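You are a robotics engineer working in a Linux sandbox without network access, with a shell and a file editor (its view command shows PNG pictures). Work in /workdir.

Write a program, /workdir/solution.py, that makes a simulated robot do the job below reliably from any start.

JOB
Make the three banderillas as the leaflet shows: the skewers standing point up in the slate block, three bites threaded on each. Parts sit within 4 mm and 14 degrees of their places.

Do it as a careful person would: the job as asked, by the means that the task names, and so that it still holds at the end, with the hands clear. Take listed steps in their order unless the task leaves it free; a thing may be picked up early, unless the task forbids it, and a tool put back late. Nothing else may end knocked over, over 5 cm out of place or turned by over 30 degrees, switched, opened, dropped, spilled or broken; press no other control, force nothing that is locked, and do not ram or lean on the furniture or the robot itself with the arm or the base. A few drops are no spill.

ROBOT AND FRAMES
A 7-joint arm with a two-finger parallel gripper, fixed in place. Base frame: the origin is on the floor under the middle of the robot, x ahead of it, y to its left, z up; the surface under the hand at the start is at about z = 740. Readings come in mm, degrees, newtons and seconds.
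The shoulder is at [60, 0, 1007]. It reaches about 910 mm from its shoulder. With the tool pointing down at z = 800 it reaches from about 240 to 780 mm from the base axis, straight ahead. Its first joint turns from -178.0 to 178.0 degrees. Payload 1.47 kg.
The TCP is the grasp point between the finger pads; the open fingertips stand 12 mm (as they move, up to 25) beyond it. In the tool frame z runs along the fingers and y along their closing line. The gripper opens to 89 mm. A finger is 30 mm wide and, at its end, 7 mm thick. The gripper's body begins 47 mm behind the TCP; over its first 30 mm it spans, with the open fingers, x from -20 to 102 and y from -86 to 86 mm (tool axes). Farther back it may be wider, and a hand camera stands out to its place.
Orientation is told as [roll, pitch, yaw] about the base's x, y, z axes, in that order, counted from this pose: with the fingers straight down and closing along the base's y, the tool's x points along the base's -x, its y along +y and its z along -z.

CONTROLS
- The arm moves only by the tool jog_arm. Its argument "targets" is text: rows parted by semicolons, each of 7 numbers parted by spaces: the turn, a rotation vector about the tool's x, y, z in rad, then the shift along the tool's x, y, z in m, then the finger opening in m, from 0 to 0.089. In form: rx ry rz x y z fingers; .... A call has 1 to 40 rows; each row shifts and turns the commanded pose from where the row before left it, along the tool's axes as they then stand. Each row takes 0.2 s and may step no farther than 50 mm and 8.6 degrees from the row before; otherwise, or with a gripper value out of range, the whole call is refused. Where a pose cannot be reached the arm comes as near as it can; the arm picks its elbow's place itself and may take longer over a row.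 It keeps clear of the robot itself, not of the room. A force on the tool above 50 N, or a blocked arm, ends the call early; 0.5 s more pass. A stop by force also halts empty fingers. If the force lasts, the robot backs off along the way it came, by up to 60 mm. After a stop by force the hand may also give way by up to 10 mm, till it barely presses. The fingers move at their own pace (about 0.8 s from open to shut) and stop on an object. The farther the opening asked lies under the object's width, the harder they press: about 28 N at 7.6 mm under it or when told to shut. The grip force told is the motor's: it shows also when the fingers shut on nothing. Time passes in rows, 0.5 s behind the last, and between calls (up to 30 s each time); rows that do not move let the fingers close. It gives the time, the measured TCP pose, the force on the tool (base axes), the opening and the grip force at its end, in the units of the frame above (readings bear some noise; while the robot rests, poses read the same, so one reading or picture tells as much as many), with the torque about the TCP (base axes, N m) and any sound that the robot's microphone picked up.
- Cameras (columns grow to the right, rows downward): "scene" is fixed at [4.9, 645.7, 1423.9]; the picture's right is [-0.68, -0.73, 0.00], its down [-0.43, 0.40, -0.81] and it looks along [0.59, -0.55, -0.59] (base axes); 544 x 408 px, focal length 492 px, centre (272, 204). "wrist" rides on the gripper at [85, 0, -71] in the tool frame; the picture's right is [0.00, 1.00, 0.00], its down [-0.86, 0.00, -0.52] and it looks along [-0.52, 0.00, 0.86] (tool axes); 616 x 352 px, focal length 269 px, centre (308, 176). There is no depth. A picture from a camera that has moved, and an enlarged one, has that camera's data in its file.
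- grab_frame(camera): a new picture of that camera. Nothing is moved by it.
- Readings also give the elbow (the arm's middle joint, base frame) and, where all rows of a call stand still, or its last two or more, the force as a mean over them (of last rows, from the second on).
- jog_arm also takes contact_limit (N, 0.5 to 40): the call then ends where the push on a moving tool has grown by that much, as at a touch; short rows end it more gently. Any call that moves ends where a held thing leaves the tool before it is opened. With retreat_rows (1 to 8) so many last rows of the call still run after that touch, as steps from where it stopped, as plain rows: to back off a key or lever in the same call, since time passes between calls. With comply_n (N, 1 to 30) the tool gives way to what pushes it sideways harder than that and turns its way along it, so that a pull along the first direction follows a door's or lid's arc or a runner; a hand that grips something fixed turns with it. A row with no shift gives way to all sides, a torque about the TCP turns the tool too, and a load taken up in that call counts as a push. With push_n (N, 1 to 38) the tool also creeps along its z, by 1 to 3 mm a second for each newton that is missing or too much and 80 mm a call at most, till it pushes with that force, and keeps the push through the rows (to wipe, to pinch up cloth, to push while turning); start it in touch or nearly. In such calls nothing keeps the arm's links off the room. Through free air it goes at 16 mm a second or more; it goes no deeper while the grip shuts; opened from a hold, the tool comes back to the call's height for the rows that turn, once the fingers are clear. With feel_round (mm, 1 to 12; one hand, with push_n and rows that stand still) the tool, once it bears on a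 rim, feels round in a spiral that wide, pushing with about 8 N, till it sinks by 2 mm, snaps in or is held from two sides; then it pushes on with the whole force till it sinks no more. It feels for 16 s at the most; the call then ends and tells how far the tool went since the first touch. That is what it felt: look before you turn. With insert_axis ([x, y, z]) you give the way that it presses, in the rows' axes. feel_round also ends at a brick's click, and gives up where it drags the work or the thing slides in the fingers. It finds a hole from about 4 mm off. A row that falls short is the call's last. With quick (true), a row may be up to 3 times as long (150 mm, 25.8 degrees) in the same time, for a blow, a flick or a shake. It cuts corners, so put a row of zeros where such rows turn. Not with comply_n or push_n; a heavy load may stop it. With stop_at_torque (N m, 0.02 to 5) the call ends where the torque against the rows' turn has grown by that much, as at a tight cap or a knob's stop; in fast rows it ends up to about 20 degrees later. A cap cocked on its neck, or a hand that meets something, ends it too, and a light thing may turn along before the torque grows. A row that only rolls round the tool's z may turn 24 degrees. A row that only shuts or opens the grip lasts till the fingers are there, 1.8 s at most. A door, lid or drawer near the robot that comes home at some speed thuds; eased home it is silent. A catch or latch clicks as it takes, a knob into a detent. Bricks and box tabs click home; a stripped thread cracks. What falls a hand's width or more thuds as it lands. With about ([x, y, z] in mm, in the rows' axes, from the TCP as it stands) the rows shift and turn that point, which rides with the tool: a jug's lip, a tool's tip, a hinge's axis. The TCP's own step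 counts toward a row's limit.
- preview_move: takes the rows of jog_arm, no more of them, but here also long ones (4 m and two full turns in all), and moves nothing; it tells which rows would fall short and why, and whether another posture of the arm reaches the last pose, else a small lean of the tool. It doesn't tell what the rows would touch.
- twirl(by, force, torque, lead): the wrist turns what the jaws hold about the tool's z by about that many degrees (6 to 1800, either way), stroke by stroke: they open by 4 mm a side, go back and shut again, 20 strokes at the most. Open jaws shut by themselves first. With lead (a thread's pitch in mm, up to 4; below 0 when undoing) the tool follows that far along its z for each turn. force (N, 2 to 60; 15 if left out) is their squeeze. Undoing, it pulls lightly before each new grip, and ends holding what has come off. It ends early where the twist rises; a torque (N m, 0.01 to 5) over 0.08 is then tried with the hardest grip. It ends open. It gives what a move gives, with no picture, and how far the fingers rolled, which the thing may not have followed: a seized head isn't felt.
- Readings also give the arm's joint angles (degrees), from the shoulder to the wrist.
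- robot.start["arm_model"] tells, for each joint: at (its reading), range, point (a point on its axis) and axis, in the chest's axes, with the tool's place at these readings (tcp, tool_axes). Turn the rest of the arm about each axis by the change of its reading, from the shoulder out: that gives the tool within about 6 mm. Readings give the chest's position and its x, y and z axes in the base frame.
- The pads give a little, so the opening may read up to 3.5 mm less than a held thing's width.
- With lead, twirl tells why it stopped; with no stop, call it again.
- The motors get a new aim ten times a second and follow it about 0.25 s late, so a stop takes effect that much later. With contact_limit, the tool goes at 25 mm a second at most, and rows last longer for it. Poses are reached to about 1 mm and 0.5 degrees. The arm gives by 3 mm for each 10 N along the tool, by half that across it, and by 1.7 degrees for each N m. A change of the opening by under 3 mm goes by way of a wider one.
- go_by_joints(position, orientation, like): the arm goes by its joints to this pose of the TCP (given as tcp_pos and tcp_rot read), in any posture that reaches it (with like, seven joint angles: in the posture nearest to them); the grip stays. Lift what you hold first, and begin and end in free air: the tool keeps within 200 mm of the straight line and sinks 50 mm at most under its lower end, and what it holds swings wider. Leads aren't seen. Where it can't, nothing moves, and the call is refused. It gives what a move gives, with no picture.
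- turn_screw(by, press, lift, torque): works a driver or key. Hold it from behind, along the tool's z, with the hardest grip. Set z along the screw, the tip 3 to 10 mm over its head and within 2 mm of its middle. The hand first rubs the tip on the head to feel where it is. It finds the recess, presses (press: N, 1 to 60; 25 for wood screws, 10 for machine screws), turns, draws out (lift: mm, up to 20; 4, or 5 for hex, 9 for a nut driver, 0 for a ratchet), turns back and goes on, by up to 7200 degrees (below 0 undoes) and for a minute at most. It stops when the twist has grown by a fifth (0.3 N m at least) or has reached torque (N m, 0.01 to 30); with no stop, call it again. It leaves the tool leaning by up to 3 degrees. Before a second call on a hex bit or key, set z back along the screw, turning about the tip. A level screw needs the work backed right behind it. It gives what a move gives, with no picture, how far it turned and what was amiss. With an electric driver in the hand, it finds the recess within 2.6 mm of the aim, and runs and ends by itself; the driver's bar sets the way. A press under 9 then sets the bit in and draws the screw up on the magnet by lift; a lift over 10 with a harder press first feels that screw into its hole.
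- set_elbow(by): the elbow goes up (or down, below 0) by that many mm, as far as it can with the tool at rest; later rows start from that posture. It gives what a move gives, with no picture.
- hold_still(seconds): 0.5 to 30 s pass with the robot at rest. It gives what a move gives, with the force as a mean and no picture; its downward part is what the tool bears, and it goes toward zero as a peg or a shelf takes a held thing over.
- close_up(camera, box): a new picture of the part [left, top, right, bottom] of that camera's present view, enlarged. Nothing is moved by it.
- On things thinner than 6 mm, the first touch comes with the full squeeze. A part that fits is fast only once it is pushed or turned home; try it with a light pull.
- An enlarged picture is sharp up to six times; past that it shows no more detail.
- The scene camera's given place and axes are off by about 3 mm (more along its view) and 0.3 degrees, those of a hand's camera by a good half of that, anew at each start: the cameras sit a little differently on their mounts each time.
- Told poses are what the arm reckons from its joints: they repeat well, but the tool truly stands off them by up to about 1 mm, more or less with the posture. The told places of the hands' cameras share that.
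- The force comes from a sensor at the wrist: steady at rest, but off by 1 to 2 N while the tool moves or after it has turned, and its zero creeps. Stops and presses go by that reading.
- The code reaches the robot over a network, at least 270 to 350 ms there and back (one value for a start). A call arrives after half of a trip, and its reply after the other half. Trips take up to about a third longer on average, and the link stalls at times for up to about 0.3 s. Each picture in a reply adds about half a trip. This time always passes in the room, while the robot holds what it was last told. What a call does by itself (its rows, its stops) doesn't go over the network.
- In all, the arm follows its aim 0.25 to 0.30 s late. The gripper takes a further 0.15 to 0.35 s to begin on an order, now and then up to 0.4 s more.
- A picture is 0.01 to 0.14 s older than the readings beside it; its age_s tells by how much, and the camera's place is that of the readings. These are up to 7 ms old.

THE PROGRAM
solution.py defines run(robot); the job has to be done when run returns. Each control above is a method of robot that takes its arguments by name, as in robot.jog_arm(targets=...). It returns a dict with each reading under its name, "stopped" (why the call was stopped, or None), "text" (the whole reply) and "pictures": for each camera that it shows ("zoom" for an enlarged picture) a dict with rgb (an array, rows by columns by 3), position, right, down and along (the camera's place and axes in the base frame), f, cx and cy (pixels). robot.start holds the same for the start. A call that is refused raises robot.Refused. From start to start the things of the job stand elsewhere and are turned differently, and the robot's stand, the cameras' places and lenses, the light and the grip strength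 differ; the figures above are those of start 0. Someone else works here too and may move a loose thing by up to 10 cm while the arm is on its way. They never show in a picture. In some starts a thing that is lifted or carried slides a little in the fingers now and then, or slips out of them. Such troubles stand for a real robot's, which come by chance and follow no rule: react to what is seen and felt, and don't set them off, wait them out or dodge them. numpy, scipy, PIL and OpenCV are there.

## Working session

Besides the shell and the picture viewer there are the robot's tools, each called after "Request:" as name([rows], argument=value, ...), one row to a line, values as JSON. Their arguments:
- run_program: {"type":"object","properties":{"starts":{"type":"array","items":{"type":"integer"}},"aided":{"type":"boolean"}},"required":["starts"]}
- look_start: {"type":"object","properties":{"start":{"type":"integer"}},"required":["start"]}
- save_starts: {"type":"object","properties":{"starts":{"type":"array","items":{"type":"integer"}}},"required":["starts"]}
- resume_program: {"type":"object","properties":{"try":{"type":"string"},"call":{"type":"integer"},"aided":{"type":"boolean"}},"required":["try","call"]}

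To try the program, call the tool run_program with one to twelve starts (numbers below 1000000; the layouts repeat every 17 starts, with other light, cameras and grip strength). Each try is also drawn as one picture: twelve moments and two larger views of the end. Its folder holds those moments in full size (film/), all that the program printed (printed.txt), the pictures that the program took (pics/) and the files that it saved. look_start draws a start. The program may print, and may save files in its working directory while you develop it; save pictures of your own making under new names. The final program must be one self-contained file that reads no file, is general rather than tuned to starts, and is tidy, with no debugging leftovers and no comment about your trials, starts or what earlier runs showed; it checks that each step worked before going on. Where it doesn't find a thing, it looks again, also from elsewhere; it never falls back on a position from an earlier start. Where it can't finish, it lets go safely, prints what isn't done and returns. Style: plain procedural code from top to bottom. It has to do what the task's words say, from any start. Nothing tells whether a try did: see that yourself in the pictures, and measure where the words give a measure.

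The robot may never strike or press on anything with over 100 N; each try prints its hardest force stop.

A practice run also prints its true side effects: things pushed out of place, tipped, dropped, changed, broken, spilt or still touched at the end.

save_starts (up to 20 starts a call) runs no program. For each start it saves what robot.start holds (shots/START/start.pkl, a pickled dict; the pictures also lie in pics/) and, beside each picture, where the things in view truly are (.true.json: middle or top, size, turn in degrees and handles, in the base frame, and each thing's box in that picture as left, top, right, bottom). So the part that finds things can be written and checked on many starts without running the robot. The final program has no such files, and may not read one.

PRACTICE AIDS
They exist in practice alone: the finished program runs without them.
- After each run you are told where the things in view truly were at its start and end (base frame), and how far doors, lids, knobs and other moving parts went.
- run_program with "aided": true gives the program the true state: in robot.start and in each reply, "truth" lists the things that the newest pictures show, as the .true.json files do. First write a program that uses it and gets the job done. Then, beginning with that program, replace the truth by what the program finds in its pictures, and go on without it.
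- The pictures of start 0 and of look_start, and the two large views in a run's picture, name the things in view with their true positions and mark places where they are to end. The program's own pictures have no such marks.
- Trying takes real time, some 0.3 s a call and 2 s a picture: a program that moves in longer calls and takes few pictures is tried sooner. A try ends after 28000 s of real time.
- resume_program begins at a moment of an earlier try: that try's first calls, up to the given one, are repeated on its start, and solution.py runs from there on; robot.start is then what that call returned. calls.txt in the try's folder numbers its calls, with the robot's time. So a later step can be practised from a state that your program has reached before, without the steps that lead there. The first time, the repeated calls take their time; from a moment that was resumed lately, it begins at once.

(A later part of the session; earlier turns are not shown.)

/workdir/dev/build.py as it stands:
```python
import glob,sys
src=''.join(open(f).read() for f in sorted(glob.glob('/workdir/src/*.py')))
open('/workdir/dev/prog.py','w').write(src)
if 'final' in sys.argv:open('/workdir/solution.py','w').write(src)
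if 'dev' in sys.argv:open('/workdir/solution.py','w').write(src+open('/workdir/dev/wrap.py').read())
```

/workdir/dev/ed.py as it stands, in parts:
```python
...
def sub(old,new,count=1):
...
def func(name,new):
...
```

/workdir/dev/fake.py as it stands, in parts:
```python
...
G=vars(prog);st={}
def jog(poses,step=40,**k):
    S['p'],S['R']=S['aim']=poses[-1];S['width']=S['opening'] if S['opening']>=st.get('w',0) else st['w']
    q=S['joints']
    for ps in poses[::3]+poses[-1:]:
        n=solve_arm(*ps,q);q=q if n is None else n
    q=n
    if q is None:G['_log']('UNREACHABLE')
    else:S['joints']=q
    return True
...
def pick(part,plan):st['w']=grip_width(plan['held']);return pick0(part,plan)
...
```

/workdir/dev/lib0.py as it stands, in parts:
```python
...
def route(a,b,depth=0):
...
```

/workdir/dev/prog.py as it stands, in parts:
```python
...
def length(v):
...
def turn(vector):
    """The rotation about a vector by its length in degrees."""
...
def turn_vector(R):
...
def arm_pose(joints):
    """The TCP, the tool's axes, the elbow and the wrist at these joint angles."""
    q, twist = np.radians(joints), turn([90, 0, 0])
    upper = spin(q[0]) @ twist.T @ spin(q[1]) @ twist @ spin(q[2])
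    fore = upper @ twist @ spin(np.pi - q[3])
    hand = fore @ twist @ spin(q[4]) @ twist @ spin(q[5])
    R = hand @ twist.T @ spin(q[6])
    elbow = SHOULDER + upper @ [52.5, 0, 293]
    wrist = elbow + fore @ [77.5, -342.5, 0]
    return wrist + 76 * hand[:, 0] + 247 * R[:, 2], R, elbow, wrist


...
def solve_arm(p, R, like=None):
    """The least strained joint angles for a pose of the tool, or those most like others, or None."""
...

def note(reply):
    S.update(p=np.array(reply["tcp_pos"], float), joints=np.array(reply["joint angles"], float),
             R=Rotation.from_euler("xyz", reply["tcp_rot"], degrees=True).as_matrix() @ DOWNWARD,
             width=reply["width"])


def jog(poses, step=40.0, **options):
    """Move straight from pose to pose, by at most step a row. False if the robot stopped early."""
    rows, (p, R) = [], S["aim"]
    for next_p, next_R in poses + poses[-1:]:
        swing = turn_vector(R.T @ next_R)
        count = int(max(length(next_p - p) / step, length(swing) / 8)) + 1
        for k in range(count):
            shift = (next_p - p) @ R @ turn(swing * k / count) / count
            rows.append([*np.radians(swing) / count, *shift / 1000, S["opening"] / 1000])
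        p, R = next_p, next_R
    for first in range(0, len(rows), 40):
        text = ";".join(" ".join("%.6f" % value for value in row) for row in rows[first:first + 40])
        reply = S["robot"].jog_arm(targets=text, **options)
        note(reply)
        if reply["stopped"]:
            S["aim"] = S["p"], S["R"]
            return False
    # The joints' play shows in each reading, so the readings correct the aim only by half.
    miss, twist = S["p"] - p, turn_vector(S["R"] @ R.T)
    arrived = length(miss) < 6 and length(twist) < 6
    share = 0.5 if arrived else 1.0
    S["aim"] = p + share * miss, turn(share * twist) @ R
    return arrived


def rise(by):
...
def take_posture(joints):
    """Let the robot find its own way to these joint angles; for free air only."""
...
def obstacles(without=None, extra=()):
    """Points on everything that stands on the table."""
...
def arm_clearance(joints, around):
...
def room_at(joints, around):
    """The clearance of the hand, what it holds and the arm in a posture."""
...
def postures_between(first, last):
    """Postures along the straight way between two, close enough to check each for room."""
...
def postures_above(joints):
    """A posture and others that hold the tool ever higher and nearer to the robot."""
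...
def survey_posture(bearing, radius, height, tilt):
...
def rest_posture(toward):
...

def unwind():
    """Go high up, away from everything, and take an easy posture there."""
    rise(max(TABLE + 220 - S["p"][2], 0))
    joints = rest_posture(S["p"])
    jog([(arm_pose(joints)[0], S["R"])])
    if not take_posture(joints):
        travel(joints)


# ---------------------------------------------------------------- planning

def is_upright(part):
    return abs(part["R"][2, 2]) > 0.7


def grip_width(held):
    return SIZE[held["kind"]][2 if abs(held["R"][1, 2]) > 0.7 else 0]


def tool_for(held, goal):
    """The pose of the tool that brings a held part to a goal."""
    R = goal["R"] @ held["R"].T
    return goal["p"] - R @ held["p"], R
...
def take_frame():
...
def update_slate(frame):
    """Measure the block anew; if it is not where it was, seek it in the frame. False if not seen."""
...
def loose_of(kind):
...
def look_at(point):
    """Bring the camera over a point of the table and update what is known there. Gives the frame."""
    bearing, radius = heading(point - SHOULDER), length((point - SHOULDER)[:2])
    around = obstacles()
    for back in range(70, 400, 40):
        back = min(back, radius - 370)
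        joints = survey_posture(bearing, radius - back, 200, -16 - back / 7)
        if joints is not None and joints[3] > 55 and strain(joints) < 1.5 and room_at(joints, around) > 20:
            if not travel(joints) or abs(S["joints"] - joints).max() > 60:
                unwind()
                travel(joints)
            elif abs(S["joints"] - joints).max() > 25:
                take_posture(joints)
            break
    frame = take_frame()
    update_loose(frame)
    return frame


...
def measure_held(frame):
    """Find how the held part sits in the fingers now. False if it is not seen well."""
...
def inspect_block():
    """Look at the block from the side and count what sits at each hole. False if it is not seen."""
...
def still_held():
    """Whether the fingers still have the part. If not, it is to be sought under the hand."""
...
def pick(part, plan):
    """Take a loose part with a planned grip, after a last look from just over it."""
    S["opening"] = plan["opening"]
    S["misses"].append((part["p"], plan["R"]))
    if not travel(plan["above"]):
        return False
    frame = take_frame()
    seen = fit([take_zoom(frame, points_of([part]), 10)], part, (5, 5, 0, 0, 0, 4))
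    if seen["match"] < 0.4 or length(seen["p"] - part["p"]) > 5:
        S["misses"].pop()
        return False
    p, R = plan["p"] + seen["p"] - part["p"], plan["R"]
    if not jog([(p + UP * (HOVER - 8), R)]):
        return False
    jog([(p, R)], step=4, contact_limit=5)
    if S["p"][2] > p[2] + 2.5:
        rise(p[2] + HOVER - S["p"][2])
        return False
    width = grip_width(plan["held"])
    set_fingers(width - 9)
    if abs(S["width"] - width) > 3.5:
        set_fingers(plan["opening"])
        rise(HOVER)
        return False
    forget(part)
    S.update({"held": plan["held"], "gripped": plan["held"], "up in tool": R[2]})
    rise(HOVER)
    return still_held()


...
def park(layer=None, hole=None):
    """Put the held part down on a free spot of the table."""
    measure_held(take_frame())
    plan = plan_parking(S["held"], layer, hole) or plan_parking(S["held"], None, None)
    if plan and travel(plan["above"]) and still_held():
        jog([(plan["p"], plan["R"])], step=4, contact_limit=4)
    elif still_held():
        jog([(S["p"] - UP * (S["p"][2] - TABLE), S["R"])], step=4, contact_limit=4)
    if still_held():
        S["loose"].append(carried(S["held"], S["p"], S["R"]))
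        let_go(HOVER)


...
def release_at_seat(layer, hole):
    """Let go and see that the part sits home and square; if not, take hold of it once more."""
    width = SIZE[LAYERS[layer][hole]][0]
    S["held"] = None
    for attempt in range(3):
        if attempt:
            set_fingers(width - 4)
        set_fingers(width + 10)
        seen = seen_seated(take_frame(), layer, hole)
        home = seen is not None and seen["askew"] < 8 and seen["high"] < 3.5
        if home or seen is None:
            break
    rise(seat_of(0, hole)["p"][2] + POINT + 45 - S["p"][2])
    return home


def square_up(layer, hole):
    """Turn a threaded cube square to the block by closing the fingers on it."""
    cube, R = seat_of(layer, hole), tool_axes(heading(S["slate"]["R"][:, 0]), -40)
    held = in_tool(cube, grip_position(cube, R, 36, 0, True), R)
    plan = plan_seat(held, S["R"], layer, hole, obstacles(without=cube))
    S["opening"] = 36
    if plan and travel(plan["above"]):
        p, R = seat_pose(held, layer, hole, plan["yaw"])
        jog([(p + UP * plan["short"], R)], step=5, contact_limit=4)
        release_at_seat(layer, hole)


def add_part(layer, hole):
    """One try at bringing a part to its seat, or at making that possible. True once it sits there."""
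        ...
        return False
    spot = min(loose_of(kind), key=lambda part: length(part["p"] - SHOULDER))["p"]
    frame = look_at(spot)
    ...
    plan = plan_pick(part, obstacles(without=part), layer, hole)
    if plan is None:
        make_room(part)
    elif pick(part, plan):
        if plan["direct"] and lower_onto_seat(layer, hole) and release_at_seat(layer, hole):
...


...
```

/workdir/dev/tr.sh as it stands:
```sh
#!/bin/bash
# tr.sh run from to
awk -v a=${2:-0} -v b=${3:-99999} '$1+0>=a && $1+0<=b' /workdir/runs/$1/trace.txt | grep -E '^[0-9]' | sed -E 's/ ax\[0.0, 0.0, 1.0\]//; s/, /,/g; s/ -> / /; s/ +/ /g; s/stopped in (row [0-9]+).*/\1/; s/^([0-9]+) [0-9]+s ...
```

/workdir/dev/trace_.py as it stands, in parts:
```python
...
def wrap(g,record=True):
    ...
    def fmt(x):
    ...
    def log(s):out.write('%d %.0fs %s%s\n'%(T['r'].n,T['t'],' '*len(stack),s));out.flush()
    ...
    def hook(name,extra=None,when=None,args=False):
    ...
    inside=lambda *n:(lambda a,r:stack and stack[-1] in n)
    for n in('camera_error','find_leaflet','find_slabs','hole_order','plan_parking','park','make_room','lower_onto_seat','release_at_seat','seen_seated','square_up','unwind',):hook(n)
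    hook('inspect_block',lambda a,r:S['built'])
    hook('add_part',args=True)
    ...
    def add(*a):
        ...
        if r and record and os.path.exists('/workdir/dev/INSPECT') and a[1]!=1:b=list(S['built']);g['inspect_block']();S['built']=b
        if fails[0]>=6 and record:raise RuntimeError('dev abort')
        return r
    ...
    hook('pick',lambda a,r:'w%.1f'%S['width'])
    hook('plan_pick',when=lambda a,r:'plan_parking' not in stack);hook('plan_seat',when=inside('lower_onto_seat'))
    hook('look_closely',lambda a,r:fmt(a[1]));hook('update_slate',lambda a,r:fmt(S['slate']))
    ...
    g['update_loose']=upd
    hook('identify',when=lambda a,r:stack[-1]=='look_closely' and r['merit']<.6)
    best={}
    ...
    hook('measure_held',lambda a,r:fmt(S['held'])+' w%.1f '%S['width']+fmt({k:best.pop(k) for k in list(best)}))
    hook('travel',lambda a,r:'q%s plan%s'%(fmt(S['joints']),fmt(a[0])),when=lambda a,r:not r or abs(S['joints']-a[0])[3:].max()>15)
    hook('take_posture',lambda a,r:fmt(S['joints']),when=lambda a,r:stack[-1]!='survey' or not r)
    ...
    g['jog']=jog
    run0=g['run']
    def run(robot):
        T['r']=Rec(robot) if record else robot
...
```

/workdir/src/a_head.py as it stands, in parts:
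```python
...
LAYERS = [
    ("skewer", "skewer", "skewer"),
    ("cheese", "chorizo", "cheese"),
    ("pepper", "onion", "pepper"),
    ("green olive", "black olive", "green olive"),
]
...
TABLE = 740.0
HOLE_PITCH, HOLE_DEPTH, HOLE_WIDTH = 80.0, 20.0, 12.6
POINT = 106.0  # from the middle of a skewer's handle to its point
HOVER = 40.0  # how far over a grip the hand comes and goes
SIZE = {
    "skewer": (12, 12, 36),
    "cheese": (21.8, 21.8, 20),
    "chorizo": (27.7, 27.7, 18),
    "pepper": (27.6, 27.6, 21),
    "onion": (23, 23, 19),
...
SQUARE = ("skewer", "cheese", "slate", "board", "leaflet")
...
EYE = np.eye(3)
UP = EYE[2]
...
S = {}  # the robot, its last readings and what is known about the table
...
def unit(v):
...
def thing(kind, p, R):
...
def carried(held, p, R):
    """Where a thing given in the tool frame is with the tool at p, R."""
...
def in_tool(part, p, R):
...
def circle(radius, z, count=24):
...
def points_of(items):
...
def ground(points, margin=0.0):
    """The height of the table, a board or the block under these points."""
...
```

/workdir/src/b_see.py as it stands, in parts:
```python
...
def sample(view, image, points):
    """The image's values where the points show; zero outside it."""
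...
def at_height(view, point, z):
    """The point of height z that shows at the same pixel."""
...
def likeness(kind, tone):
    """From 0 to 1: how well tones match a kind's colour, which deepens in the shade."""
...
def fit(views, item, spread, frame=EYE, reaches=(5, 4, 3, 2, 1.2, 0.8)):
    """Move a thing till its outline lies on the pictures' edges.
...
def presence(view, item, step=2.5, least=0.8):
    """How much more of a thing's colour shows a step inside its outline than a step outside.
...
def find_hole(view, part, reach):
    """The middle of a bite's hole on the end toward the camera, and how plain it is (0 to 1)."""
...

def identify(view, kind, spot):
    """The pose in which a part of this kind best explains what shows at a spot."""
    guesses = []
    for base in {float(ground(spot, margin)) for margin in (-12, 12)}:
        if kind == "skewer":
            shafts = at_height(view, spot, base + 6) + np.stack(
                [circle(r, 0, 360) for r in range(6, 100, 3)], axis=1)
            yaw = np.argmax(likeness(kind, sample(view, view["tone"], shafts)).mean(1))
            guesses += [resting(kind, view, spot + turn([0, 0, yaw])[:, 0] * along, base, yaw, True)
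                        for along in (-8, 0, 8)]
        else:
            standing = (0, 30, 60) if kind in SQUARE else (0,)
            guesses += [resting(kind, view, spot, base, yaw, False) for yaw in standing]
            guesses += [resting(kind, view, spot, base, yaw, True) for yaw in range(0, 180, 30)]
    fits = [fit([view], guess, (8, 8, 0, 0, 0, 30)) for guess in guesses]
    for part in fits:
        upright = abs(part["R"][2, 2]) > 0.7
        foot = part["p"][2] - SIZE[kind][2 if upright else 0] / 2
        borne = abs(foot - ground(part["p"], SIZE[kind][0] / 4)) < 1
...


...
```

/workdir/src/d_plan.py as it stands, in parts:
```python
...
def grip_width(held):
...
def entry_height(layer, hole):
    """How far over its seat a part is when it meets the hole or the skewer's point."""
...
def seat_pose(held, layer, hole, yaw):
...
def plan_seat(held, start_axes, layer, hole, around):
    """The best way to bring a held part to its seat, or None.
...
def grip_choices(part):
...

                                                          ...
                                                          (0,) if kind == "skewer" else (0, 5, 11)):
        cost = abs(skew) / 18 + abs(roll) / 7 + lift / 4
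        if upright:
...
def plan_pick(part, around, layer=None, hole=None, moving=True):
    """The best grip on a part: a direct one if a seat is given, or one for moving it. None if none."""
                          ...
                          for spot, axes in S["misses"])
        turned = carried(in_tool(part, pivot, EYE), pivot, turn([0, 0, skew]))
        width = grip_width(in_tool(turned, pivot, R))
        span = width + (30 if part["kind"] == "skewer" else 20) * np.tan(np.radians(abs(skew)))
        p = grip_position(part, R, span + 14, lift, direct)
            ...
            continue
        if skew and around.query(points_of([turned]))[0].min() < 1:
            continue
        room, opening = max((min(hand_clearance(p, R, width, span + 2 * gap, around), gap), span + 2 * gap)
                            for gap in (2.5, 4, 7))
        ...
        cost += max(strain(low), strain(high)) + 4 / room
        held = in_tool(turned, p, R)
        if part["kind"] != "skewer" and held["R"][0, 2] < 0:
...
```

```bash
cd /workdir && cat > dev/q5.py <<'E'
import sys,re,glob;sys.path.insert(0,'/workdir/dev')
from prog import *
O=[]
for f in glob.glob('runs/02[23]*/trace.txt'):
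    for l in open(f):
        m=re.match(r'(\d+) .*travel -> True q(\[.*?\]) plan(\[.*?\])',l)
        if m:
            a,b=np.array(eval(m[2])),np.array(eval(m[3]));A,B=arm_pose(a),arm_pose(b)
            O.append((length(A[3]-B[3]),length(A[2]-B[2]),A[3][2],B[3][2],A[2][2],f[5:-10],m[1],a,b))
O.sort(key=lambda o:-o[0]);print(len(O))
for o in O[:25]:print(np.round(o[:5]),*o[5:])
print(np.percentile([o[0] for o in O],[50,75,90,95]),min(o[4] for o in O))
E
python dev/q5.py
cat > dev/q6.py <<'E'
"""does plain pseudo-inverse tracking predict the robot's joints?"""
import sys,pickle;sys.path.insert(0,'/workdir/dev')
from prog import *
def load(path):
    f=open(path+'/log.pkl','rb')
    while True:
        try:yield pickle.load(f)
        except EOFError:return
D=[]
for run in ('023_start14','023_start12','023_start8'):
    for i,(n,k,r,tag) in enumerate(load('runs/'+run)):
        if 'joint angles' not in r:continue
        if n=='jog_arm' and not r['stopped']:D.append((run,i,q,np.array([list(map(float,x.split())) for x in k['targets'].split(';')]),np.array(r['joint angles']),tag,r['time_s']-t))
        q=np.array(r['joint angles']);t=r['time_s']
pickle.dump(D,open('/tmp/ik.pkl','wb'))
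def jac(q):
    p,R=arm_pose(q)[:2];J=np.zeros((6,7))
    for j in range(7):
        d=q.copy();d[j]+=.01;p2,R2=arm_pose(d)[:2];J[:,j]=np.r_[(p2-p)/1000,np.radians(turn_vector(R2@R.T))]/np.radians(.01)
    return p,R,J
for run,i,q0,rows,q1,tag,dt in [d for d in D if len(d[3])>12][:24]:
    q=q0.copy();p,R=arm_pose(q)[:2]
    for row in rows:
        p=p+R@row[3:6]*1000;R=R@turn(np.degrees(row[:3]))
        for _ in range(3):
            a,A,J=jac(q);e=np.r_[(p-a)/1000,np.radians(turn_vector(R@A.T))];q=q+np.degrees(J.T@np.linalg.solve(J@J.T+1e-4*np.eye(6),e))
    print(i,len(rows),q0.round().astype(int),q1.round().astype(int),q.round().astype(int),'wrist err %.0f elbow %.0f'%(length(arm_pose(q)[3]-arm_pose(q1)[3]),length(arm_pose(q)[2]-arm_pose(q1)[2])))
E
python dev/q6.py
```

```text
124
[ 139.  232. 1032.  939. 1214.] 023_start12 295 [154  46 -96 157 -30  34 117] [ 69  27  -1 136 111 -66 -18]
[ 116.  401.  966.  859. 1265.] 022_start3 46 [ 108  -24 -116  158 -175   64  157] [ 58  70 -52 156  14 -82  58]
[ 114.  416.  962.  858. 1265.] 022_start3 43 [ 110  -24 -117  159 -175   66  157] [ 61  74 -53 156  16 -82  62]
[106. 266. 894. 872. 996.] 023_start14 59 [130  89 -72 126  48  16  56] [ 76  53  -9 101  98 -57 -30]
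[  89.  376.  971.  933. 1050.] 023_start12 266 [-144   80   81  166  -46   28  -59] [ -53   22    1  149 -103  -64   11]
[  78.  205. 1152. 1107. 1231.] 022_start3 211 [-101  -42   80  129 -110  -33  141] [ -7  -8   2 145 -67  12  81]
[  77.  206. 1156. 1112. 1231.] 022_start3 205 [-101  -42   80  128 -110  -33  142] [ -5  -8   0 144 -67  13  81]
[  76.  257. 1043. 1103.  985.] 022_start0 376 [-91 -97  75  74  36 122  93] [ 48  42   0  75 -30 118 150]
[  75.   87.  988.  964. 1193.] 022_start3 219 [-52  42  25 101 -77   8  60] [-25  37   0 110   0  -6   0]
[  73.  199. 1153. 1112. 1237.] 022_start3 199 [-100  -40   80  129 -110  -31  142] [ -1  -8  -4 144 -70  13  83]
[  69.  194. 1153. 1112. 1238.] 022_start3 193 [ -99  -40   79  130 -111  -30  142] [ -9  -8   3 144 -70  12  84]
[  65.   97.  960.  993. 1173.] 023_start14 162 [ 61  47 -29 100  -1   2  35] [ 32  43   1  93 -67  15  83]
[  62.  188. 1135. 1129. 1237.] 023_start8 303 [ 36 -44 -58 151 -60  42  42] [-21 -25   0 156   0  23   0]
[  58.  211. 1136. 1126. 1209.] 023_start12 86 [ 32 -53 -53 157 -62  48  44] [-21 -33   0 162   0  26   0]
[  54.  211. 1111. 1146. 1094.] 023_start13 170 [ 75  72 -86  82  32  79  79] [ 29  34  -2  81 -37  81 119]
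[  52.   44.  909.  940. 1079.] 023_start14 97 [ 34  66  13  67   1  -3 -29] [ 45  66   0  60  58   3 -73]
[  51.   48.  910.  934. 1080.] 023_start14 86 [ 33  66  14  67   1  -3 -30] [ 45  66   0  61  58   3 -73]
[  50.  174. 1138. 1129. 1230.] 022_start0 203 [ 34 -48 -47 158 -55  42  40] [-12 -34   0 162   0  26   0]
[  48.   15.  954.  950. 1236.] 023_start14 229 [-22  30  17 128   7 -17 -18] [-13  30   0 127 -26 -18  16]
[  48.   44.  909.  934. 1079.] 023_start14 75 [ 34  66  13  67   1  -4 -29] [ 45  66   0  61  58   3 -73]
[  48.  171. 1072. 1109. 1098.] 023_start13 535 [ 74  69 -74  77  11  78  93] [ 33  42   0  74 -47  91 125]
[  47.  148. 1141. 1116. 1262.] 022_start3 190 [ -90  -32   76  135 -108  -18  137] [-18  -9  12 144 -87  11 101]
[  45.  170. 1072. 1099. 1098.] 023_start13 529 [ 74  69 -74  77  12  78  93] [ 33  43  -1  74 -46  91 124]
[  43.  175. 1061. 1093. 1094.] 023_start13 526 [ 74  70 -74  78  12  77  93] [ 32  43   1  75 -49  91 126]
[  42.  137. 1143. 1137. 1251.] 023_start14 266 [ 89 -42 -41 157 -44  40  32] [ 49 -33   0 160   0  30   0]
[22.39253825 36.20254086 60.67666173 77.17017938] 984.7789993596613
29 15 [ 38 -46   8 159  14  21 -10] [  5   4  -5 127   1  23  -1] [  5   4  -5 127   1  23   0] wrist err 1 elbow 0
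32 14 [  5   4  -5 127   1  23  -1] [-6 52 -6 67 28 75 54] [-5 52 -7 67 29 75 54] wrist err 1 elbow 0
39 34 [-6 52 -6 67 28 75 54] [ 91  47 -26 125  92 -46 -12] [134  86 -66 138  70   8  37] wrist err 65 elbow 249
43 32 [ 90  50 -26 124  92 -45 -10] [ 90  52 -25 124  91 -45  -7] [ 90  53 -25 124  91 -45  -7] wrist err 1 elbow 2
48 19 [ 91  32 -28 125  98 -50 -30] [ 30  17 -27 112  16  28 -11] [ 31  17 -28 112  16  28 -11] wrist err 1 elbow 1
52 16 [  5  15   0 112   0  27   0] [-3 63 -3 48 29 74 74] [-3 63 -4 48 29 75 73] wrist err 1 elbow 1
59 35 [-3 64 -3 47 29 75 74] [130  89 -72 126  48  16  56] [130  90 -72 126  51  17  55] wrist err 1 elbow 4
63 31 [129  90 -70 126  49  14  57] [128  90 -68 125  50  14  58] [129  91 -69 125  50  14  58] wrist err 1 elbow 2
68 17 [132  82 -82 129  45  20  48] [ 73  67 -72  58  71  64 -25] [ 66  55 -46  60  46  53 -19] wrist err 8 elbow 45
106 29 [ 33  66  14  67   0  -3 -29] [131  61 -59 116 -26  45 112] [130  59 -58 116 -29  45 114] wrist err 3 elbow 10
110 27 [131  60 -60 116 -27  45 112] [ 96 -21 -45 146 -33  25  24] [ 96 -21 -46 146 -33  25  24] wrist err 2 elbow 1
119 18 [ 51 -15   1 148   1  21  -1] [ 54  19   6 124 -45  37 -74] [ 56  19   4 124 -44  37 -74] wrist err 0 elbow 3
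126 31 [ 56  19   4 124 -44  37 -74] [ 97  44 -33 146  76 -44  11] [102  46 -37 147  76 -40  13] wrist err 3 elbow 24
133 32 [ 94  44 -31 151  64 -48  21] [ 93  48 -29 150  63 -49  24] [ 93  48 -29 150  62 -48  24] wrist err 2 elbow 2
138 16 [104  21 -42 151  78 -47 -10] [ 20  11  10 118  -4  25   3] [ 15  12  15 118  -6  25   4] wrist err 1 elbow 5
142 16 [ 20  11  10 118  -4  25   3] [ 55  56 -22  68 -24  64 108] [ 55  56 -22  68 -24  64 108] wrist err 2 elbow 2
154 17 [ 56  -9 -25 148 -80  27 106] [  54    6  -24  144 -100   21  131] [  55    6  -25  144 -101   21  132] wrist err 0 elbow 1
174 17 [111  26 -67 127 -28  22  82] [103  37 -58 128 -24  11  86] [103  37 -58 128 -24  11  86] wrist err 1 elbow 1
185 15 [ 22  10  -1 120   0  24   0] [ 53  54 -30  78 -20  56 104] [ 53  54 -30  77 -20  56 104] wrist err 2 elbow 1
197 17 [ 76  13 -29 123 -46  52 116] [ 77  23 -30 124 -47  42 123] [ 75  23 -29 124 -48  43 123] wrist err 1 elbow 3
202 15 [ 78  10 -30 122 -46  56 114] [ 64  -9 -48 138 -15  23  11] [ 64  -9 -47 139 -16  22  11] wrist err 1 elbow 0
215 15 [ 18  25  -1 137   0 -22   1] [ 50  -9 -12 142 -61  42 105] [ 60 -10 -21 142 -62  43 106] wrist err 3 elbow 8
220 13 [ 48  -6 -12 144 -67  37 112] [ 47   4 -12 143 -77  32 125] [ 47   4 -12 143 -78  32 125] wrist err 2 elbow 0
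236 23 [-23  30  17 128   7 -17 -17] [ 66   9 -18 123 -55  37  97] [ 71   9 -23 123 -54  36  96] wrist err 1 elbow 3
```

```bash
cd /workdir && dev/tr.sh 023_start13 30 100 | grep -v "plan_seat\|update_slate\|take_posture\|travel True" | cut -c1-150; python dev/tru.py 023_start13 30 100 | cut -c1-200; python dev/rv.py 023_start13 2 33 36 43 44
```

```text
30 hole_order [0,1,2] 
30 hole_order [0,2,1] 
30 hole_order [0,2,1] 
30 hole_order [0,2,1] 
33 look_closely True skewer[686.9,-55.0,746.0] ax[0.05,-1.0,0.0] yaw-87 ma0.91 me0.93
33 plan_pick {cost=5.79 p=[680.4,-72.5,773.4] R=(y92 t15 r-16) above=[-11,33,0,102,31,37,55] opening=17.00 direct=True} 
36 fit skewer[686.6,-55.2,746.0] ax[0.05,-1.0,0.0] yaw-87 ma0.84 me0.93 
38 lower True err[0.1,-0.7,-0.1] F[0.0,-0.3,0.4]
39 STOP [680.3,-73.7,775.0] F[-0.1,-0.4,1.1] row 2
41 pick False w17.5
41 add_part[0,0] False 
45 loose +ske(690,-50L) -ske(690,-60L) zooms 2
46 look_closely True skewer[691.0,-52.9,746.0] ax[0.12,-0.99,0.0] yaw-83 ma0.90 me0.93
46 plan_pick {cost=7.89 p=[690.6,-56.1,769.0] R=(y141 t15 r0) above=[-8,55,0,60,8,79,28] opening=56.00 direct=False} 
49 fit skewer[691.3,-52.7,746.0] ax[0.12,-0.99,0.0] yaw-83 ma0.59 me0.93 
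51 lower True err[-0.3,-0.2,-0.7] F[-0.1,0.4,0.2]
53 pick True w12.0
55 measure_held True skewer[6.1,0.9,24.5] ax[0.96,-0.0,-0.27] yaw0 w12.0 {m=0.82 n=60 c=0.82}
55 plan_parking {p=[399.4,339.4,771.7] R=(y-45 t16 r0) above=[49,17,1,124,-23,43,-67]} 
57 lower True err[-0.4,0.1,0.8] F[-0.3,-0.4,-0.1]
59 park None 
59 add_part[0,0] False 
62 look_closely True skewer[398.2,339.9,746.0] ax[-0.71,0.71,0.0] yaw134 ma0.84 me0.90
62 plan_pick {cost=1.43 p=[384.9,353.2,770.0] R=(y-45 t25 r0) above=[57,19,0,121,-33,50,-55] opening=26.00 direct=True} 
65 fit skewer[396.9,341.9,746.0] ax[-0.71,0.71,0.0] yaw134 ma0.83 me0.90 
67 lower True err[0.2,-0.2,-0.7] F[-0.1,-0.5,0.1]
69 pick True w12.0
72 measure_held True skewer[-6.6,0.2,31.8] ax[0.88,0.0,-0.47] yaw0 w12.0 {m=0.77 n=1 c=0.77}
73 lower True err[0.4,0.0,-0.1] F[-0.4,-0.1,0.0]
74 lower True err[0.0,-0.2,0.4] F[0.3,0.0,-0.1]
74 lower_onto_seat True 
77 seen_seated skewer[479.0,106.3,770.5] yaw9 ma0.70 hi0.59 as0.00 
78 release_at_seat True 
78 add_part[0,0] True 
84 loose +gre(760,-90L) cho(730,-60L) ske(760,-20L) -gre(720,-110) cho(720,-70L) ske(760,-30L) zooms 4
85 look_closely True skewer[762.2,-29.1,746.0] ax[0.28,-0.96,0.0] yaw-73 ma0.87 me0.92
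85 plan_pick {cost=3.15 p=[764.0,-47.3,771.5] R=(y106 t15 r-8) above=[-8,59,-1,54,19,67,58] opening=26.00 direct=True} 
88 fit skewer[762.4,-30.9,746.0] ax[0.29,-0.96,0.0] yaw-73 ma0.77 me0.92 
90 lower True err[-0.1,-0.0,-0.7] F[0.1,-0.3,-0.2]
92 pick True w12.5
95 measure_held True skewer[-13.5,1.2,28.2] ax[0.97,-0.01,-0.25] yaw0 w12.5 {m=0.79 n=1 c=0.79}
96 lower True err[0.0,0.5,0.5] F[-0.5,0.3,0.2]
97 lower True err[-0.3,0.4,-1.0] F[-0.3,-0.7,0.1]
97 lower_onto_seat True 
100 seen_seated skewer[557.6,120.6,769.5] yaw9 ma0.67 hi-0.09 as0.00 
31 leafle[895, 237, 873] t0 y-91;
39 skewer[696, -96, 746] t90 y11 tool[29.8 -7.8 25.3];
40 skewer[697, -96, 746] t90 y97 tool[29.8 -8.4 24.9];
52 skewer[775, -70, 746] t90 y107; choriz[726, -62, 753] t90 y102 tool[ 34.4 -17.3   7.1]; skewer[727, -84, 746] t90 y53; green [762, -85, 750] t87 y126;
53 skewer[727, -84, 787] t90 y50;
54 skewer[727, -84, 786] t90 y52;
56 skewer[368, 373, 787] t92 y-51;
57 skewer[367, 372, 748] t92 y-52;
58 skewer[367, 372, 746] t90 y-45;
69 skewer[367, 372, 786] t88 y136 tool[31.8  0.1 11.6];
70 skewer[479, 108, 852] t2 y100 tool[32.4  0.5 12.4];
73 skewer[479, 108, 837] t1 y100 tool[32.3 -0.1 13. ];
74 skewer[479, 107, 821] t1 y100 tool[31.4  0.2 12.5];
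75 skewer[479, 107, 814] t0 y98 tool[25.3  0.3 15.8];
91 skewer[773, -71, 745] t92 y64 tool[29.2  0.3 19. ];
92 skewer[774, -71, 786] t92 y70 tool[28.7 -0.4 19.1]; green [761, -85, 750] t87 y126;
93 skewer[558, 120, 851] t3 y-79 tool[29.3 -0.1 19.1];
96 skewer[559, 120, 837] t2 y-79 tool[28.5 -0.2 18.7];
97 skewer[559, 120, 820] t1 y-78 tool[28.8 -0.3 18.8];
98 skewer[558, 121, 814] t0 y-80 tool[22.6  0.3 19. ];
```

View /workdir/pics/a.png

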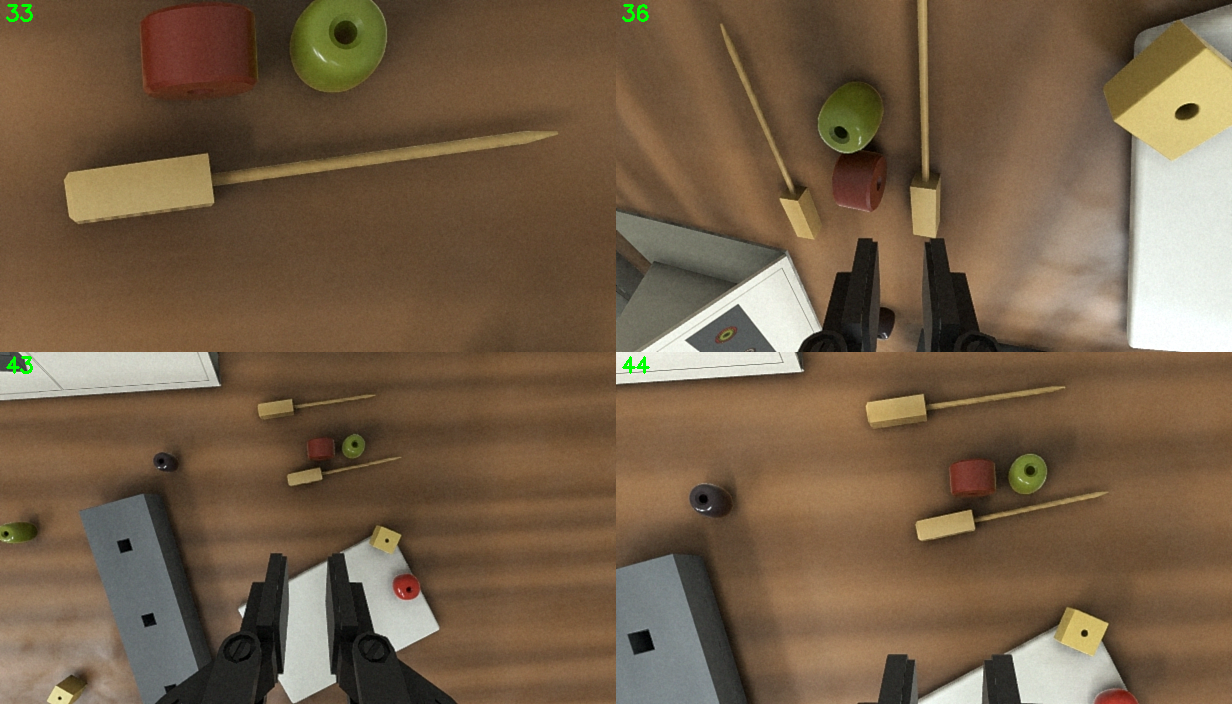

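```bash
cd /workdir && python - <<'E'
import sys;sys.path.insert(0,'dev')
from ed import *
sub("return wrist + 76 * hand[:, 0] + 247 * R[:, 2], R, elbow, wrist","return wrist + 76 * hand[..., 0] + 247 * R[..., 2], R, elbow, wrist")
sub('''def note(reply):''','''def postures_along(poses):
    """The postures in which the robot will pass these poses: it moves its joints least."""
    joints = S["joints"]
    for p, R in poses:
        for _ in range(3):
            places, axes = arm_pose((joints + 0.1 * np.eye(8, 7)).T)[:2]
            errors = np.hstack([np.degrees(p - places) / 1000, turn_vector(R @ axes.swapaxes(1, 2))])
            slope = (errors[7] - errors[:7]) / 0.1
            joints = joints + slope @ np.linalg.solve(slope.T @ slope + 1e-4 * np.eye(6), errors[7])
        yield joints


def note(reply):''')
sub('''        reply = S["robot"].jog_arm(targets=text, **options)
        note(reply)
        if reply["stopped"]:
            S["aim"] = S["p"], S["R"]
            return False
''','''        if not send_rows(text, options):
            S["aim"] = S["p"], S["R"]
            return False
''')
sub('''def jog(poses''','''def send_rows(rows, options):
    """One call of jog_arm. False if it was refused or stopped."""
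    text = ";".join(" ".join("%.6f" % value for value in row) for row in rows)
    try:
        reply = S["robot"].jog_arm(targets=text, **options)
    except S["robot"].Refused:
        return False
    note(reply)
    return not reply["stopped"]


def jog(poses''')
sub('''        text = ";".join(" ".join("%.6f" % value for value in row) for row in rows[first:first + 40])
        if not send_rows(text, options):''','''        if not send_rows(rows[first:first + 40], options):''')
func('travel','''
def follow_route(goal, dip):
    """Go to the pose of a posture: up, across and down, no higher than room demands."""
    p, R = arm_pose(goal)[:2]
    around = obstacles()

    def arm_stays_clear(poses):
        postures = postures_along(poses + [(p - UP * dip, R)])
        return all(arm_clearance(joints, around) > -15 for joints in postures)

    if length(p - S["p"]) < 15 and length(turn_vector(R.T @ S["R"])) < 15:
        return arm_stays_clear([]) and jog([(p, R)])
    margin = max(min(room_at(S["joints"], around), room_at(goal, around), 20) * 0.75, 0)
    ups, downs = postures_above(S["joints"]), postures_above(goal)
    routes = [(i, [], j) for i in range(len(ups)) for j in range(len(downs))]
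    routes += [(i, [rest_posture(p + S["p"])], j) for i, _, j in routes]
    for i, middle, j in sorted(routes, key=lambda route: route[0] + 9 * len(route[1]) + route[2]):
        stops = [ups[i]] + middle + [downs[j]]
        way = np.vstack([postures_between(a, b) for a, b in zip(stops, stops[1:])])
        if all(room_at(joints, around) >= margin for joints in [*ups[1:i + 1], *downs[:j], *way]):
            poses = [arm_pose(joints)[:2] for joints in [*ups[1:i + 1], *way[1::2], *downs[:j][::-1]]]
            if arm_stays_clear(poses):
                return jog(poses) and arm_stays_clear([])
    return False
''')
func('unwind','''
def unwind():
    """Go high up, away from everything, and take an easy posture there."""
    rise(max(TABLE + 220 - S["p"][2], 0))
    joints = rest_posture(S["p"])
    jog([(arm_pose(joints)[0], S["R"])])
    if not take_posture(joints):
        follow_route(joints, 0)


def travel(goal, dip=0.0):
    """Bring the tool to the pose of a posture, with room for the arm to sink by dip from there."""
    if follow_route(goal, dip):
        return True
    if S["held"] and not still_held():
        return False
    unwind()
    highest = postures_above(goal)[-1]
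    if arm_pose(highest)[0][2] > TABLE + 250:
        take_posture(highest)
    return follow_route(goal, dip)
''')
sub('''            if not travel(joints) or abs(S["joints"] - joints).max() > 60:
                unwind()
                travel(joints)
            elif abs(S["joints"] - joints).max() > 25:
                take_posture(joints)
''','''            drift = abs(S["joints"] - joints).max() if travel(joints) else 0
            if drift > 60:
                unwind()
                travel(joints)
            elif drift > 25:
                take_posture(joints)
''')
sub('''    if not travel(plan["above"]):
        return False
    frame''','''    if not travel(plan["above"], HOVER):
        return False
    frame''')
sub('''if plan and travel(plan["above"]) and still_held():''','''if plan and travel(plan["above"], HOVER) and still_held():''')
sub('''    if plan and travel(plan["above"]):
        p, R''','''    if plan and travel(plan["above"], entry_height(layer, hole) + 20):
        p, R''')
func('lower_onto_seat','''
def line_up(layer, hole):
    """Carry the held part over its seat and measure both there. Gives the plan, or None."""
    inspected = False
    for _ in range(5):
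        plan = still_held() and plan_seat(S["held"], S["R"], layer, hole, obstacles())
        if not plan:
            return None
        planned = seat_pose(S["held"], layer, hole, plan["yaw"])
        dip = entry_height(layer, hole) + 20 - plan["short"]
        if not travel(plan["above"], dip) or not still_held():
            return None
        frame = take_frame()
        if not measure_held(frame):
            return None
        if not update_slate(frame) and not inspected:
            inspected = inspect_block()
            continue
        p, R = seat_pose(S["held"], layer, hole, plan["yaw"])
        if length(p - planned[0]) < 4 and length(turn_vector(R.T @ planned[1])) < 5:
            return dict(plan, p=p, R=R)
    return None


def lower_onto_seat(layer, hole):
    """Lower the held part onto its seat, trying a little to each side if it meets a rim."""
    nudge = 1.5 if LAYERS[layer][hole] in SQUARE else 2.5
    for ahead, aside in ((0, 0), (0, 0), (1, 0), (-1, 0), (0, 1), (0, -1)):
        plan = line_up(layer, hole)
        if plan is None:
            return False
        R, entry = plan["R"], entry_height(layer, hole)
        p = plan["p"] + nudge * (ahead * np.cross(R[:, 1], UP) + aside * R[:, 1])
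        if jog([(p + UP * (entry + 14), R), (p + UP * (entry + 4), R)], step=4, contact_limit=4):
            if layer == 0:
                wiggle = [(p + turn([0, 0, 60 * k]) @ [1, 0, entry + 1 - k / 4], R) for k in range(26)]
                jog(wiggle + [(p + UP * plan["short"], R)], step=2, contact_limit=12)
            elif jog([(p + UP * (entry - 10), R)], step=2, contact_limit=4):
                jog([(p + UP * plan["short"], R)], step=5, contact_limit=6)
        if still_held() and S["p"][2] < p[2] + entry - (6 if layer == 0 else 12):
            return True
        rise(p[2] + entry + 20 - S["p"][2])
    return False
''')
sub('''        if skew and around.query(points_of([turned]))[0].min() < 1:
            continue
''','''        if skew and around.query(points_of(swept))[0].min() < 2:
            continue
''')
sub('''        turned = carried(in_tool(part, pivot, EYE), pivot, turn([0, 0, skew]))
        width = grip_width(in_tool(turned, pivot, R))
''','''        swept = [carried(in_tool(part, pivot, EYE), pivot, turn([0, 0, skew * share]))
                 for share in (0.2, 0.4, 0.6, 0.8, 1)]
        width = grip_width(in_tool(swept[-1], pivot, R))
''')
sub("held = in_tool(turned, p, R)","held = in_tool(swept[-1], p, R)")
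sub("cost = abs(skew) / 18 + abs(roll) / 7 + lift / 4","cost = abs(skew) / 18 + abs(roll) / (4 if kind == \"skewer\" else 7) + lift / 4")
sub('''    spot = min(loose_of(kind), key''','''    spot = max(loose_of(kind), key''')
sub('''    if plan is None:
        make_room(part)
    elif pick(part, plan):''','''    if make_room(part, plan):
        return False
    if plan and pick(part, plan):''')
func('make_room','''
def make_room(part, plan):
    """If a part's best grip is poor, move away a neighbour that is easier to take. True if tried."""
    def distance(other):
        return length(points_of([other]) - part["p"]).min()

    if plan and plan["cost"] < 6.5:
        return False
    for other in sorted(S["loose"], key=distance):
        if other is not part and distance(other) < (40 if plan else 150):
            moving = plan_pick(other, obstacles(without=other))
            if moving and (plan is None or moving["cost"] < plan["cost"]):
                if pick(other, moving):
                    park()
                return True
    return False
''')
sub('seen["high"] < 3.5','seen["high"] < 4')
sub("HOLE_PITCH, HOLE_DEPTH, HOLE_WIDTH = 80.0, 20.0, 12.6","HOLE_PITCH, HOLE_DEPTH = 80.0, 20.0")
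E
python dev/build.py; cat dev/fake.py; grep -n "around.query(points_of(swept" src/d_plan.py
```

```text
import sys;sys.path.insert(0,'dev')
from plan1 import *
import trace_
G=vars(prog);st={}
def jog(poses,step=40,**k):
    S['p'],S['R']=S['aim']=poses[-1];S['width']=S['opening'] if S['opening']>=st.get('w',0) else st['w']
    q=S['joints']
    for ps in poses[::3]+poses[-1:]:
        n=solve_arm(*ps,q);q=q if n is None else n
    q=n
    if q is None:G['_log']('UNREACHABLE')
    else:S['joints']=q
    return True
pick0=prog.pick
def pick(part,plan):st['w']=grip_width(plan['held']);return pick0(part,plan)
def upd(f):
    for p in S['loose']:
        ly=not is_upright(p);p['R']=turn([0,0,heading(p['R'][:,2*ly])])@turn([0,90*ly,0])
def survey():
    layout(st['s']);jog([arm_pose(survey_posture(15,400,320,-45))[:2]])
    for k in set(PARTS):
        for i in range(PARTS.count(k)-len(loose_of(k))):S['loose'].append(thing(k,[330+45*PARTS.index(k)//2,-420-60*i,740+SIZE[k][0 if k=='skewer' else 2]/2],turn([0,0,-90])@turn([0,90*(k=='skewer'),0])))
    return True
G.update(jog=lambda p,step=0,**k:jog(p),pick=pick,survey=survey,take_frame=lambda:None,take_zoom=lambda *a:None,update_loose=upd,look_closely=lambda *a:True,measure_held=lambda *a:True,update_slate=lambda *a:True,seen_seated=lambda f,l,h:dict(seat_of(l,h),high=0,askew=0) if S['built'][h]>l or S['p'][2]<875 else None,fit=lambda v,p,*a:dict(p,match=1),take_posture=lambda q:jog([arm_pose(q)[:2]]))
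j=G['jog'];run=trace_.wrap(G,False);G['jog']=j
class Rb:
    n=0;start=dict(tcp_pos=[400,0,1000],tcp_rot=[0,0,0],width=88,time_s=0);start['joint angles']=[0]*7
for s in map(int,sys.argv[1:]):
    st['s']=s;t0=time.time();L=[];
    Rb.n=s;run(Rb());print(s,S['built'],round(time.time()-t0),flush=True)
139:        if skew and around.query(points_of(swept))[0].min() < 2:
```

```bash
cd /workdir && python - <<'E'
import sys;sys.path.insert(0,'dev')
from ed import *
sub("around.query(points_of(swept))[0].min() < 2:","around.query(points_of(swept))[0].min() < 2.5:")
func('resting','''
def resting(kind, view, spot, base, yaw, lean):
    """A part that shows at a spot, leans so far from upright and has its lowest point at base."""
    R = turn([0, 0, yaw]) @ turn([0, lean, 0])
    lowest = points_of([thing(kind, [0, 0, 0], R)])[:, 2].min()
    return thing(kind, at_height(view, spot, base - lowest), R)


def lying_skewers(view, spot, base):
    """Guesses at a skewer whose handle shows at a spot: level, or with one end propped up."""
    for lean in (90, 84, 78, 72, 65, 58, 98, 108):
        start = resting("skewer", view, spot, base, 0, lean)
        outward, _, upward = start["R"][:, 2]
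        shafts = np.stack([circle(r * outward, r * upward, 360) for r in range(6, 100, 3)], axis=1)
        yaw = np.argmax(likeness("skewer", sample(view, view["tone"], start["p"] + shafts)).mean(1))
        for along in (-8, 0, 8) if lean == 90 else (0,):
            yield resting("skewer", view, spot + turn([0, 0, yaw])[:, 0] * along, base, yaw, lean)


def oddness(part):
    """How unlikely a pose is: floating, sunk into a board or the block, or propped up."""
    points = points_of([part])
    foot = points[points[:, 2] < points[:, 2].min() + 0.5].mean(0)
    floating = abs(foot[2] - ground(foot, SIZE[part["kind"]][0] / 4)) > 1
    sunk = (ground(points, -5) - points[:, 2]).max() > 4
    return 0.5 * floating + 0.15 * sunk + 0.08 * (0.01 < abs(part["R"][2, 2]) < 0.99)
''')
func('identify','''
def identify(view, kind, spot):
    """The pose in which a part of this kind best explains what shows at a spot."""
    guesses = []
    for base in {float(ground(spot, margin)) for margin in (-12, 12)}:
        standing = (0, 30, 60) if kind in SQUARE else (0,)
        guesses += [resting(kind, view, spot, base, yaw, 0) for yaw in standing]
        if kind == "skewer":
            guesses += lying_skewers(view, spot, base)
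        else:
            guesses += [resting(kind, view, spot, base, yaw, 90) for yaw in range(0, 180, 30)]
    fits = [fit([view], guess, (8, 8, 0, 0, 0, 30)) for guess in guesses]
    for part in fits:
        part["merit"] = (part["match"] + (presence(view, part) or 0)) / 2 - oddness(part)
        if kind != "skewer" and abs(unit(view["at"] - part["p"]) @ part["R"][:, 2]) > 0.45:
            part["merit"] += 0.8 * (find_hole(view, part, 1.6)[1] - 0.4)
    return max(fits, key=lambda part: part["merit"])
''')
s=open('dev/trace_.py').read()
s=s.replace("hook('plan_seat',when=inside('lower_onto_seat'))","hook('plan_seat',when=inside('line_up'))")
s=s.replace("hook('travel',lambda a,r:'q%s plan%s'%(fmt(S['joints']),fmt(a[0])),when=lambda a,r:not r or abs(S['joints']-a[0])[3:].max()>15)","hook('follow_route',lambda a,r:'q%s plan%s'%(fmt(S['joints']),fmt(a[0])),when=lambda a,r:not r);hook('travel',when=lambda a,r:not r)")
open('dev/trace_.py','w').write(s)
s=open('dev/fake.py').read()
s=s.replace('''    for ps in poses[::3]+poses[-1:]:
        n=solve_arm(*ps,q);q=q if n is None else n
    q=n
    if q is None:G['_log']('UNREACHABLE')
    else:S['joints']=q
''','''    p0=arm_pose(q)[0];ps=[(a,poses[0][1]) for a in np.linspace(p0,poses[0][0],int(length(p0-poses[0][0])/40)+2)[1:]]+poses[1:]+poses[-1:]
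    Q=np.array(list(postures_along(ps)));q=Q[-1]
    if length(arm_pose(q)[0]-S['p'])>3 or (abs(Q)>180).any():
        G['_log']('LIMIT');q=solve_arm(S['p'],S['R'],S['joints'])
    if q is None:G['_log']('UNREACHABLE')
    else:S['joints']=q
''').replace("take_posture=lambda q:jog([arm_pose(q)[:2]])","take_posture=tp").replace("pick0=prog.pick","def tp(q):S['joints']=q;S['p'],S['R']=S['aim']=arm_pose(q)[:2];return True\npick0=prog.pick").replace("jog([arm_pose(survey_posture(15,400,320,-45))[:2]])","tp(survey_posture(15,400,320,-45))")
open('dev/fake.py','w').write(s)
E
python dev/build.py; time python dev/fake.py 13 14; grep -E "False|None|LIMIT|UNREA|make_room -> T|Trace|Error" /tmp/trace.txt | grep -v "make_room -> F" | cut -c1-170
```

```text
13 [4, 4, 4] 12
14 [4, 4, 4] 15
13 0s   plan_pick -> {cost=5.59 p=[682.1, -57.3, 769.6] R=(y101 t20 r0) above=[-11, 46, 0, 76, 20, 67, 58] opening=20.00 direct=False} 
13 0s   park -> None 
13 0s  add_part[0, 2] -> False 
13 0s   unwind -> None 
14 0s   plan_pick -> {cost=7.86 p=[690.5, 551.0, 768.6] R=(y-111 t-50 r0) above=[38, 69, 1, 51, 59, 26, -78] opening=43.32 direct=False} 
14 0s   park -> None 
14 0s  add_part[0, 0] -> False 
14 0s   unwind -> None 
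14 0s   unwind -> None 
real	0m27.161s
user	0m27.246s
sys	0m0.072s
```

```bash
cd /workdir && python - <<'E'
s=open('dev/trace_.py').read()
s=s.replace("    run0=g['run']\n","""    s0=g['send_rows'];rng=np.random.default_rng();drops=[]
    def send(rows,options):
        f='/workdir/dev/DROP'
        if record and os.path.exists(f) and S['held'] and 'line_up' in stack and len(rows)>8:
            kinds=eval(open(f).read());kind=S['held']['kind']
            if rng.random()<kinds.get(kind,0)*.5**drops.count((kind,sum(S['built']))):
                drops.append((kind,sum(S['built'])));cut=int(len(rows)*(1-rng.random()**2*.8))-4;cut=max(cut,1)
                rows=[r[:6]+[r[6]+(.02 if k>=cut else 0)] for k,r in enumerate(rows[:cut+5])]
                log('INJECT drop %s'%kind);s0(rows+[[0]*6+[rows[-1][6]]]*2,{});s0([[0]*6+[S['opening']/1000]]*2,{});return False
        return s0(rows,options)
    g['send_rows']=send
    run0=g['run']
""")
s=s.replace("'park','make_room',","'park',").replace("    hook('inspect_block'","    hook('make_room',when=lambda a,r:r)\n    hook('inspect_block'").replace("fails[0]>=6","fails[0]>=8")
open('dev/trace_.py','w').write(s)
E
time python dev/fake.py $(seq 0 16) | tr '\n' ';'; grep -E "False|None|LIMIT|UNREA|make_room -> T|Trace|Error" /tmp/trace.txt | grep -v "park -> None\|unwind\|add_part" | cut -c1-150; grep -c unwind /tmp/trace.txt; python dev/build.py dev
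```

```text
0 [4, 4, 4] 23;1 [4, 4, 4] 15;2 [4, 4, 4] 25;3 [4, 4, 4] 17;4 [4, 4, 4] 12;5 [4, 4, 4] 17;6 [4, 4, 4] 12;7 [4, 4, 4] 19;8 [4, 4, 4] 28;9 [4, 4, 4] 21;10 [4, 4, 4] 11;11 [4, 4, 4] 23;12 [4, 4, 4] 27;13 [4, 4, 4] 10;14 [4, 4, 4] 13;15 [4, 4, 4] 10;16 [4, 4, 4] 26;8 0s   plan_pick -> {cost=5.00 p=[792.0, -54.7, 769.0] R=(y-59 t15 r0) above=[-1, 60, 0, 54, -15, 59, -115] opening=26.00 direct=False} 
8 0s      LIMIT
9 0s   plan_pick -> {cost=5.59 p=[773.2, -115.8, 768.2] R=(y-77 t10 r0) above=[-6, 62, -1, 48, -9, 66, -106] opening=20.00 direct=False} 
12 0s     LIMIT
12 0s   plan_pick -> {cost=4.78 p=[558.0, 457.0, 766.0] R=(y-84 t0 r0) above=[42, 51, 1, 67, -1, 61, -53] opening=40.00 direct=False}  cpu5
13 0s   plan_pick -> {cost=5.59 p=[682.1, -57.3, 769.6] R=(y101 t20 r0) above=[-11, 46, 0, 76, 20, 67, 58] opening=20.00 direct=False} 
14 0s   plan_pick -> {cost=7.86 p=[690.5, 551.0, 768.6] R=(y-111 t-50 r0) above=[38, 69, 1, 51, 59, 26, -78] opening=43.32 direct=False} 
23
real	5m10.824s
user	5m10.422s
sys	0m0.156s
```

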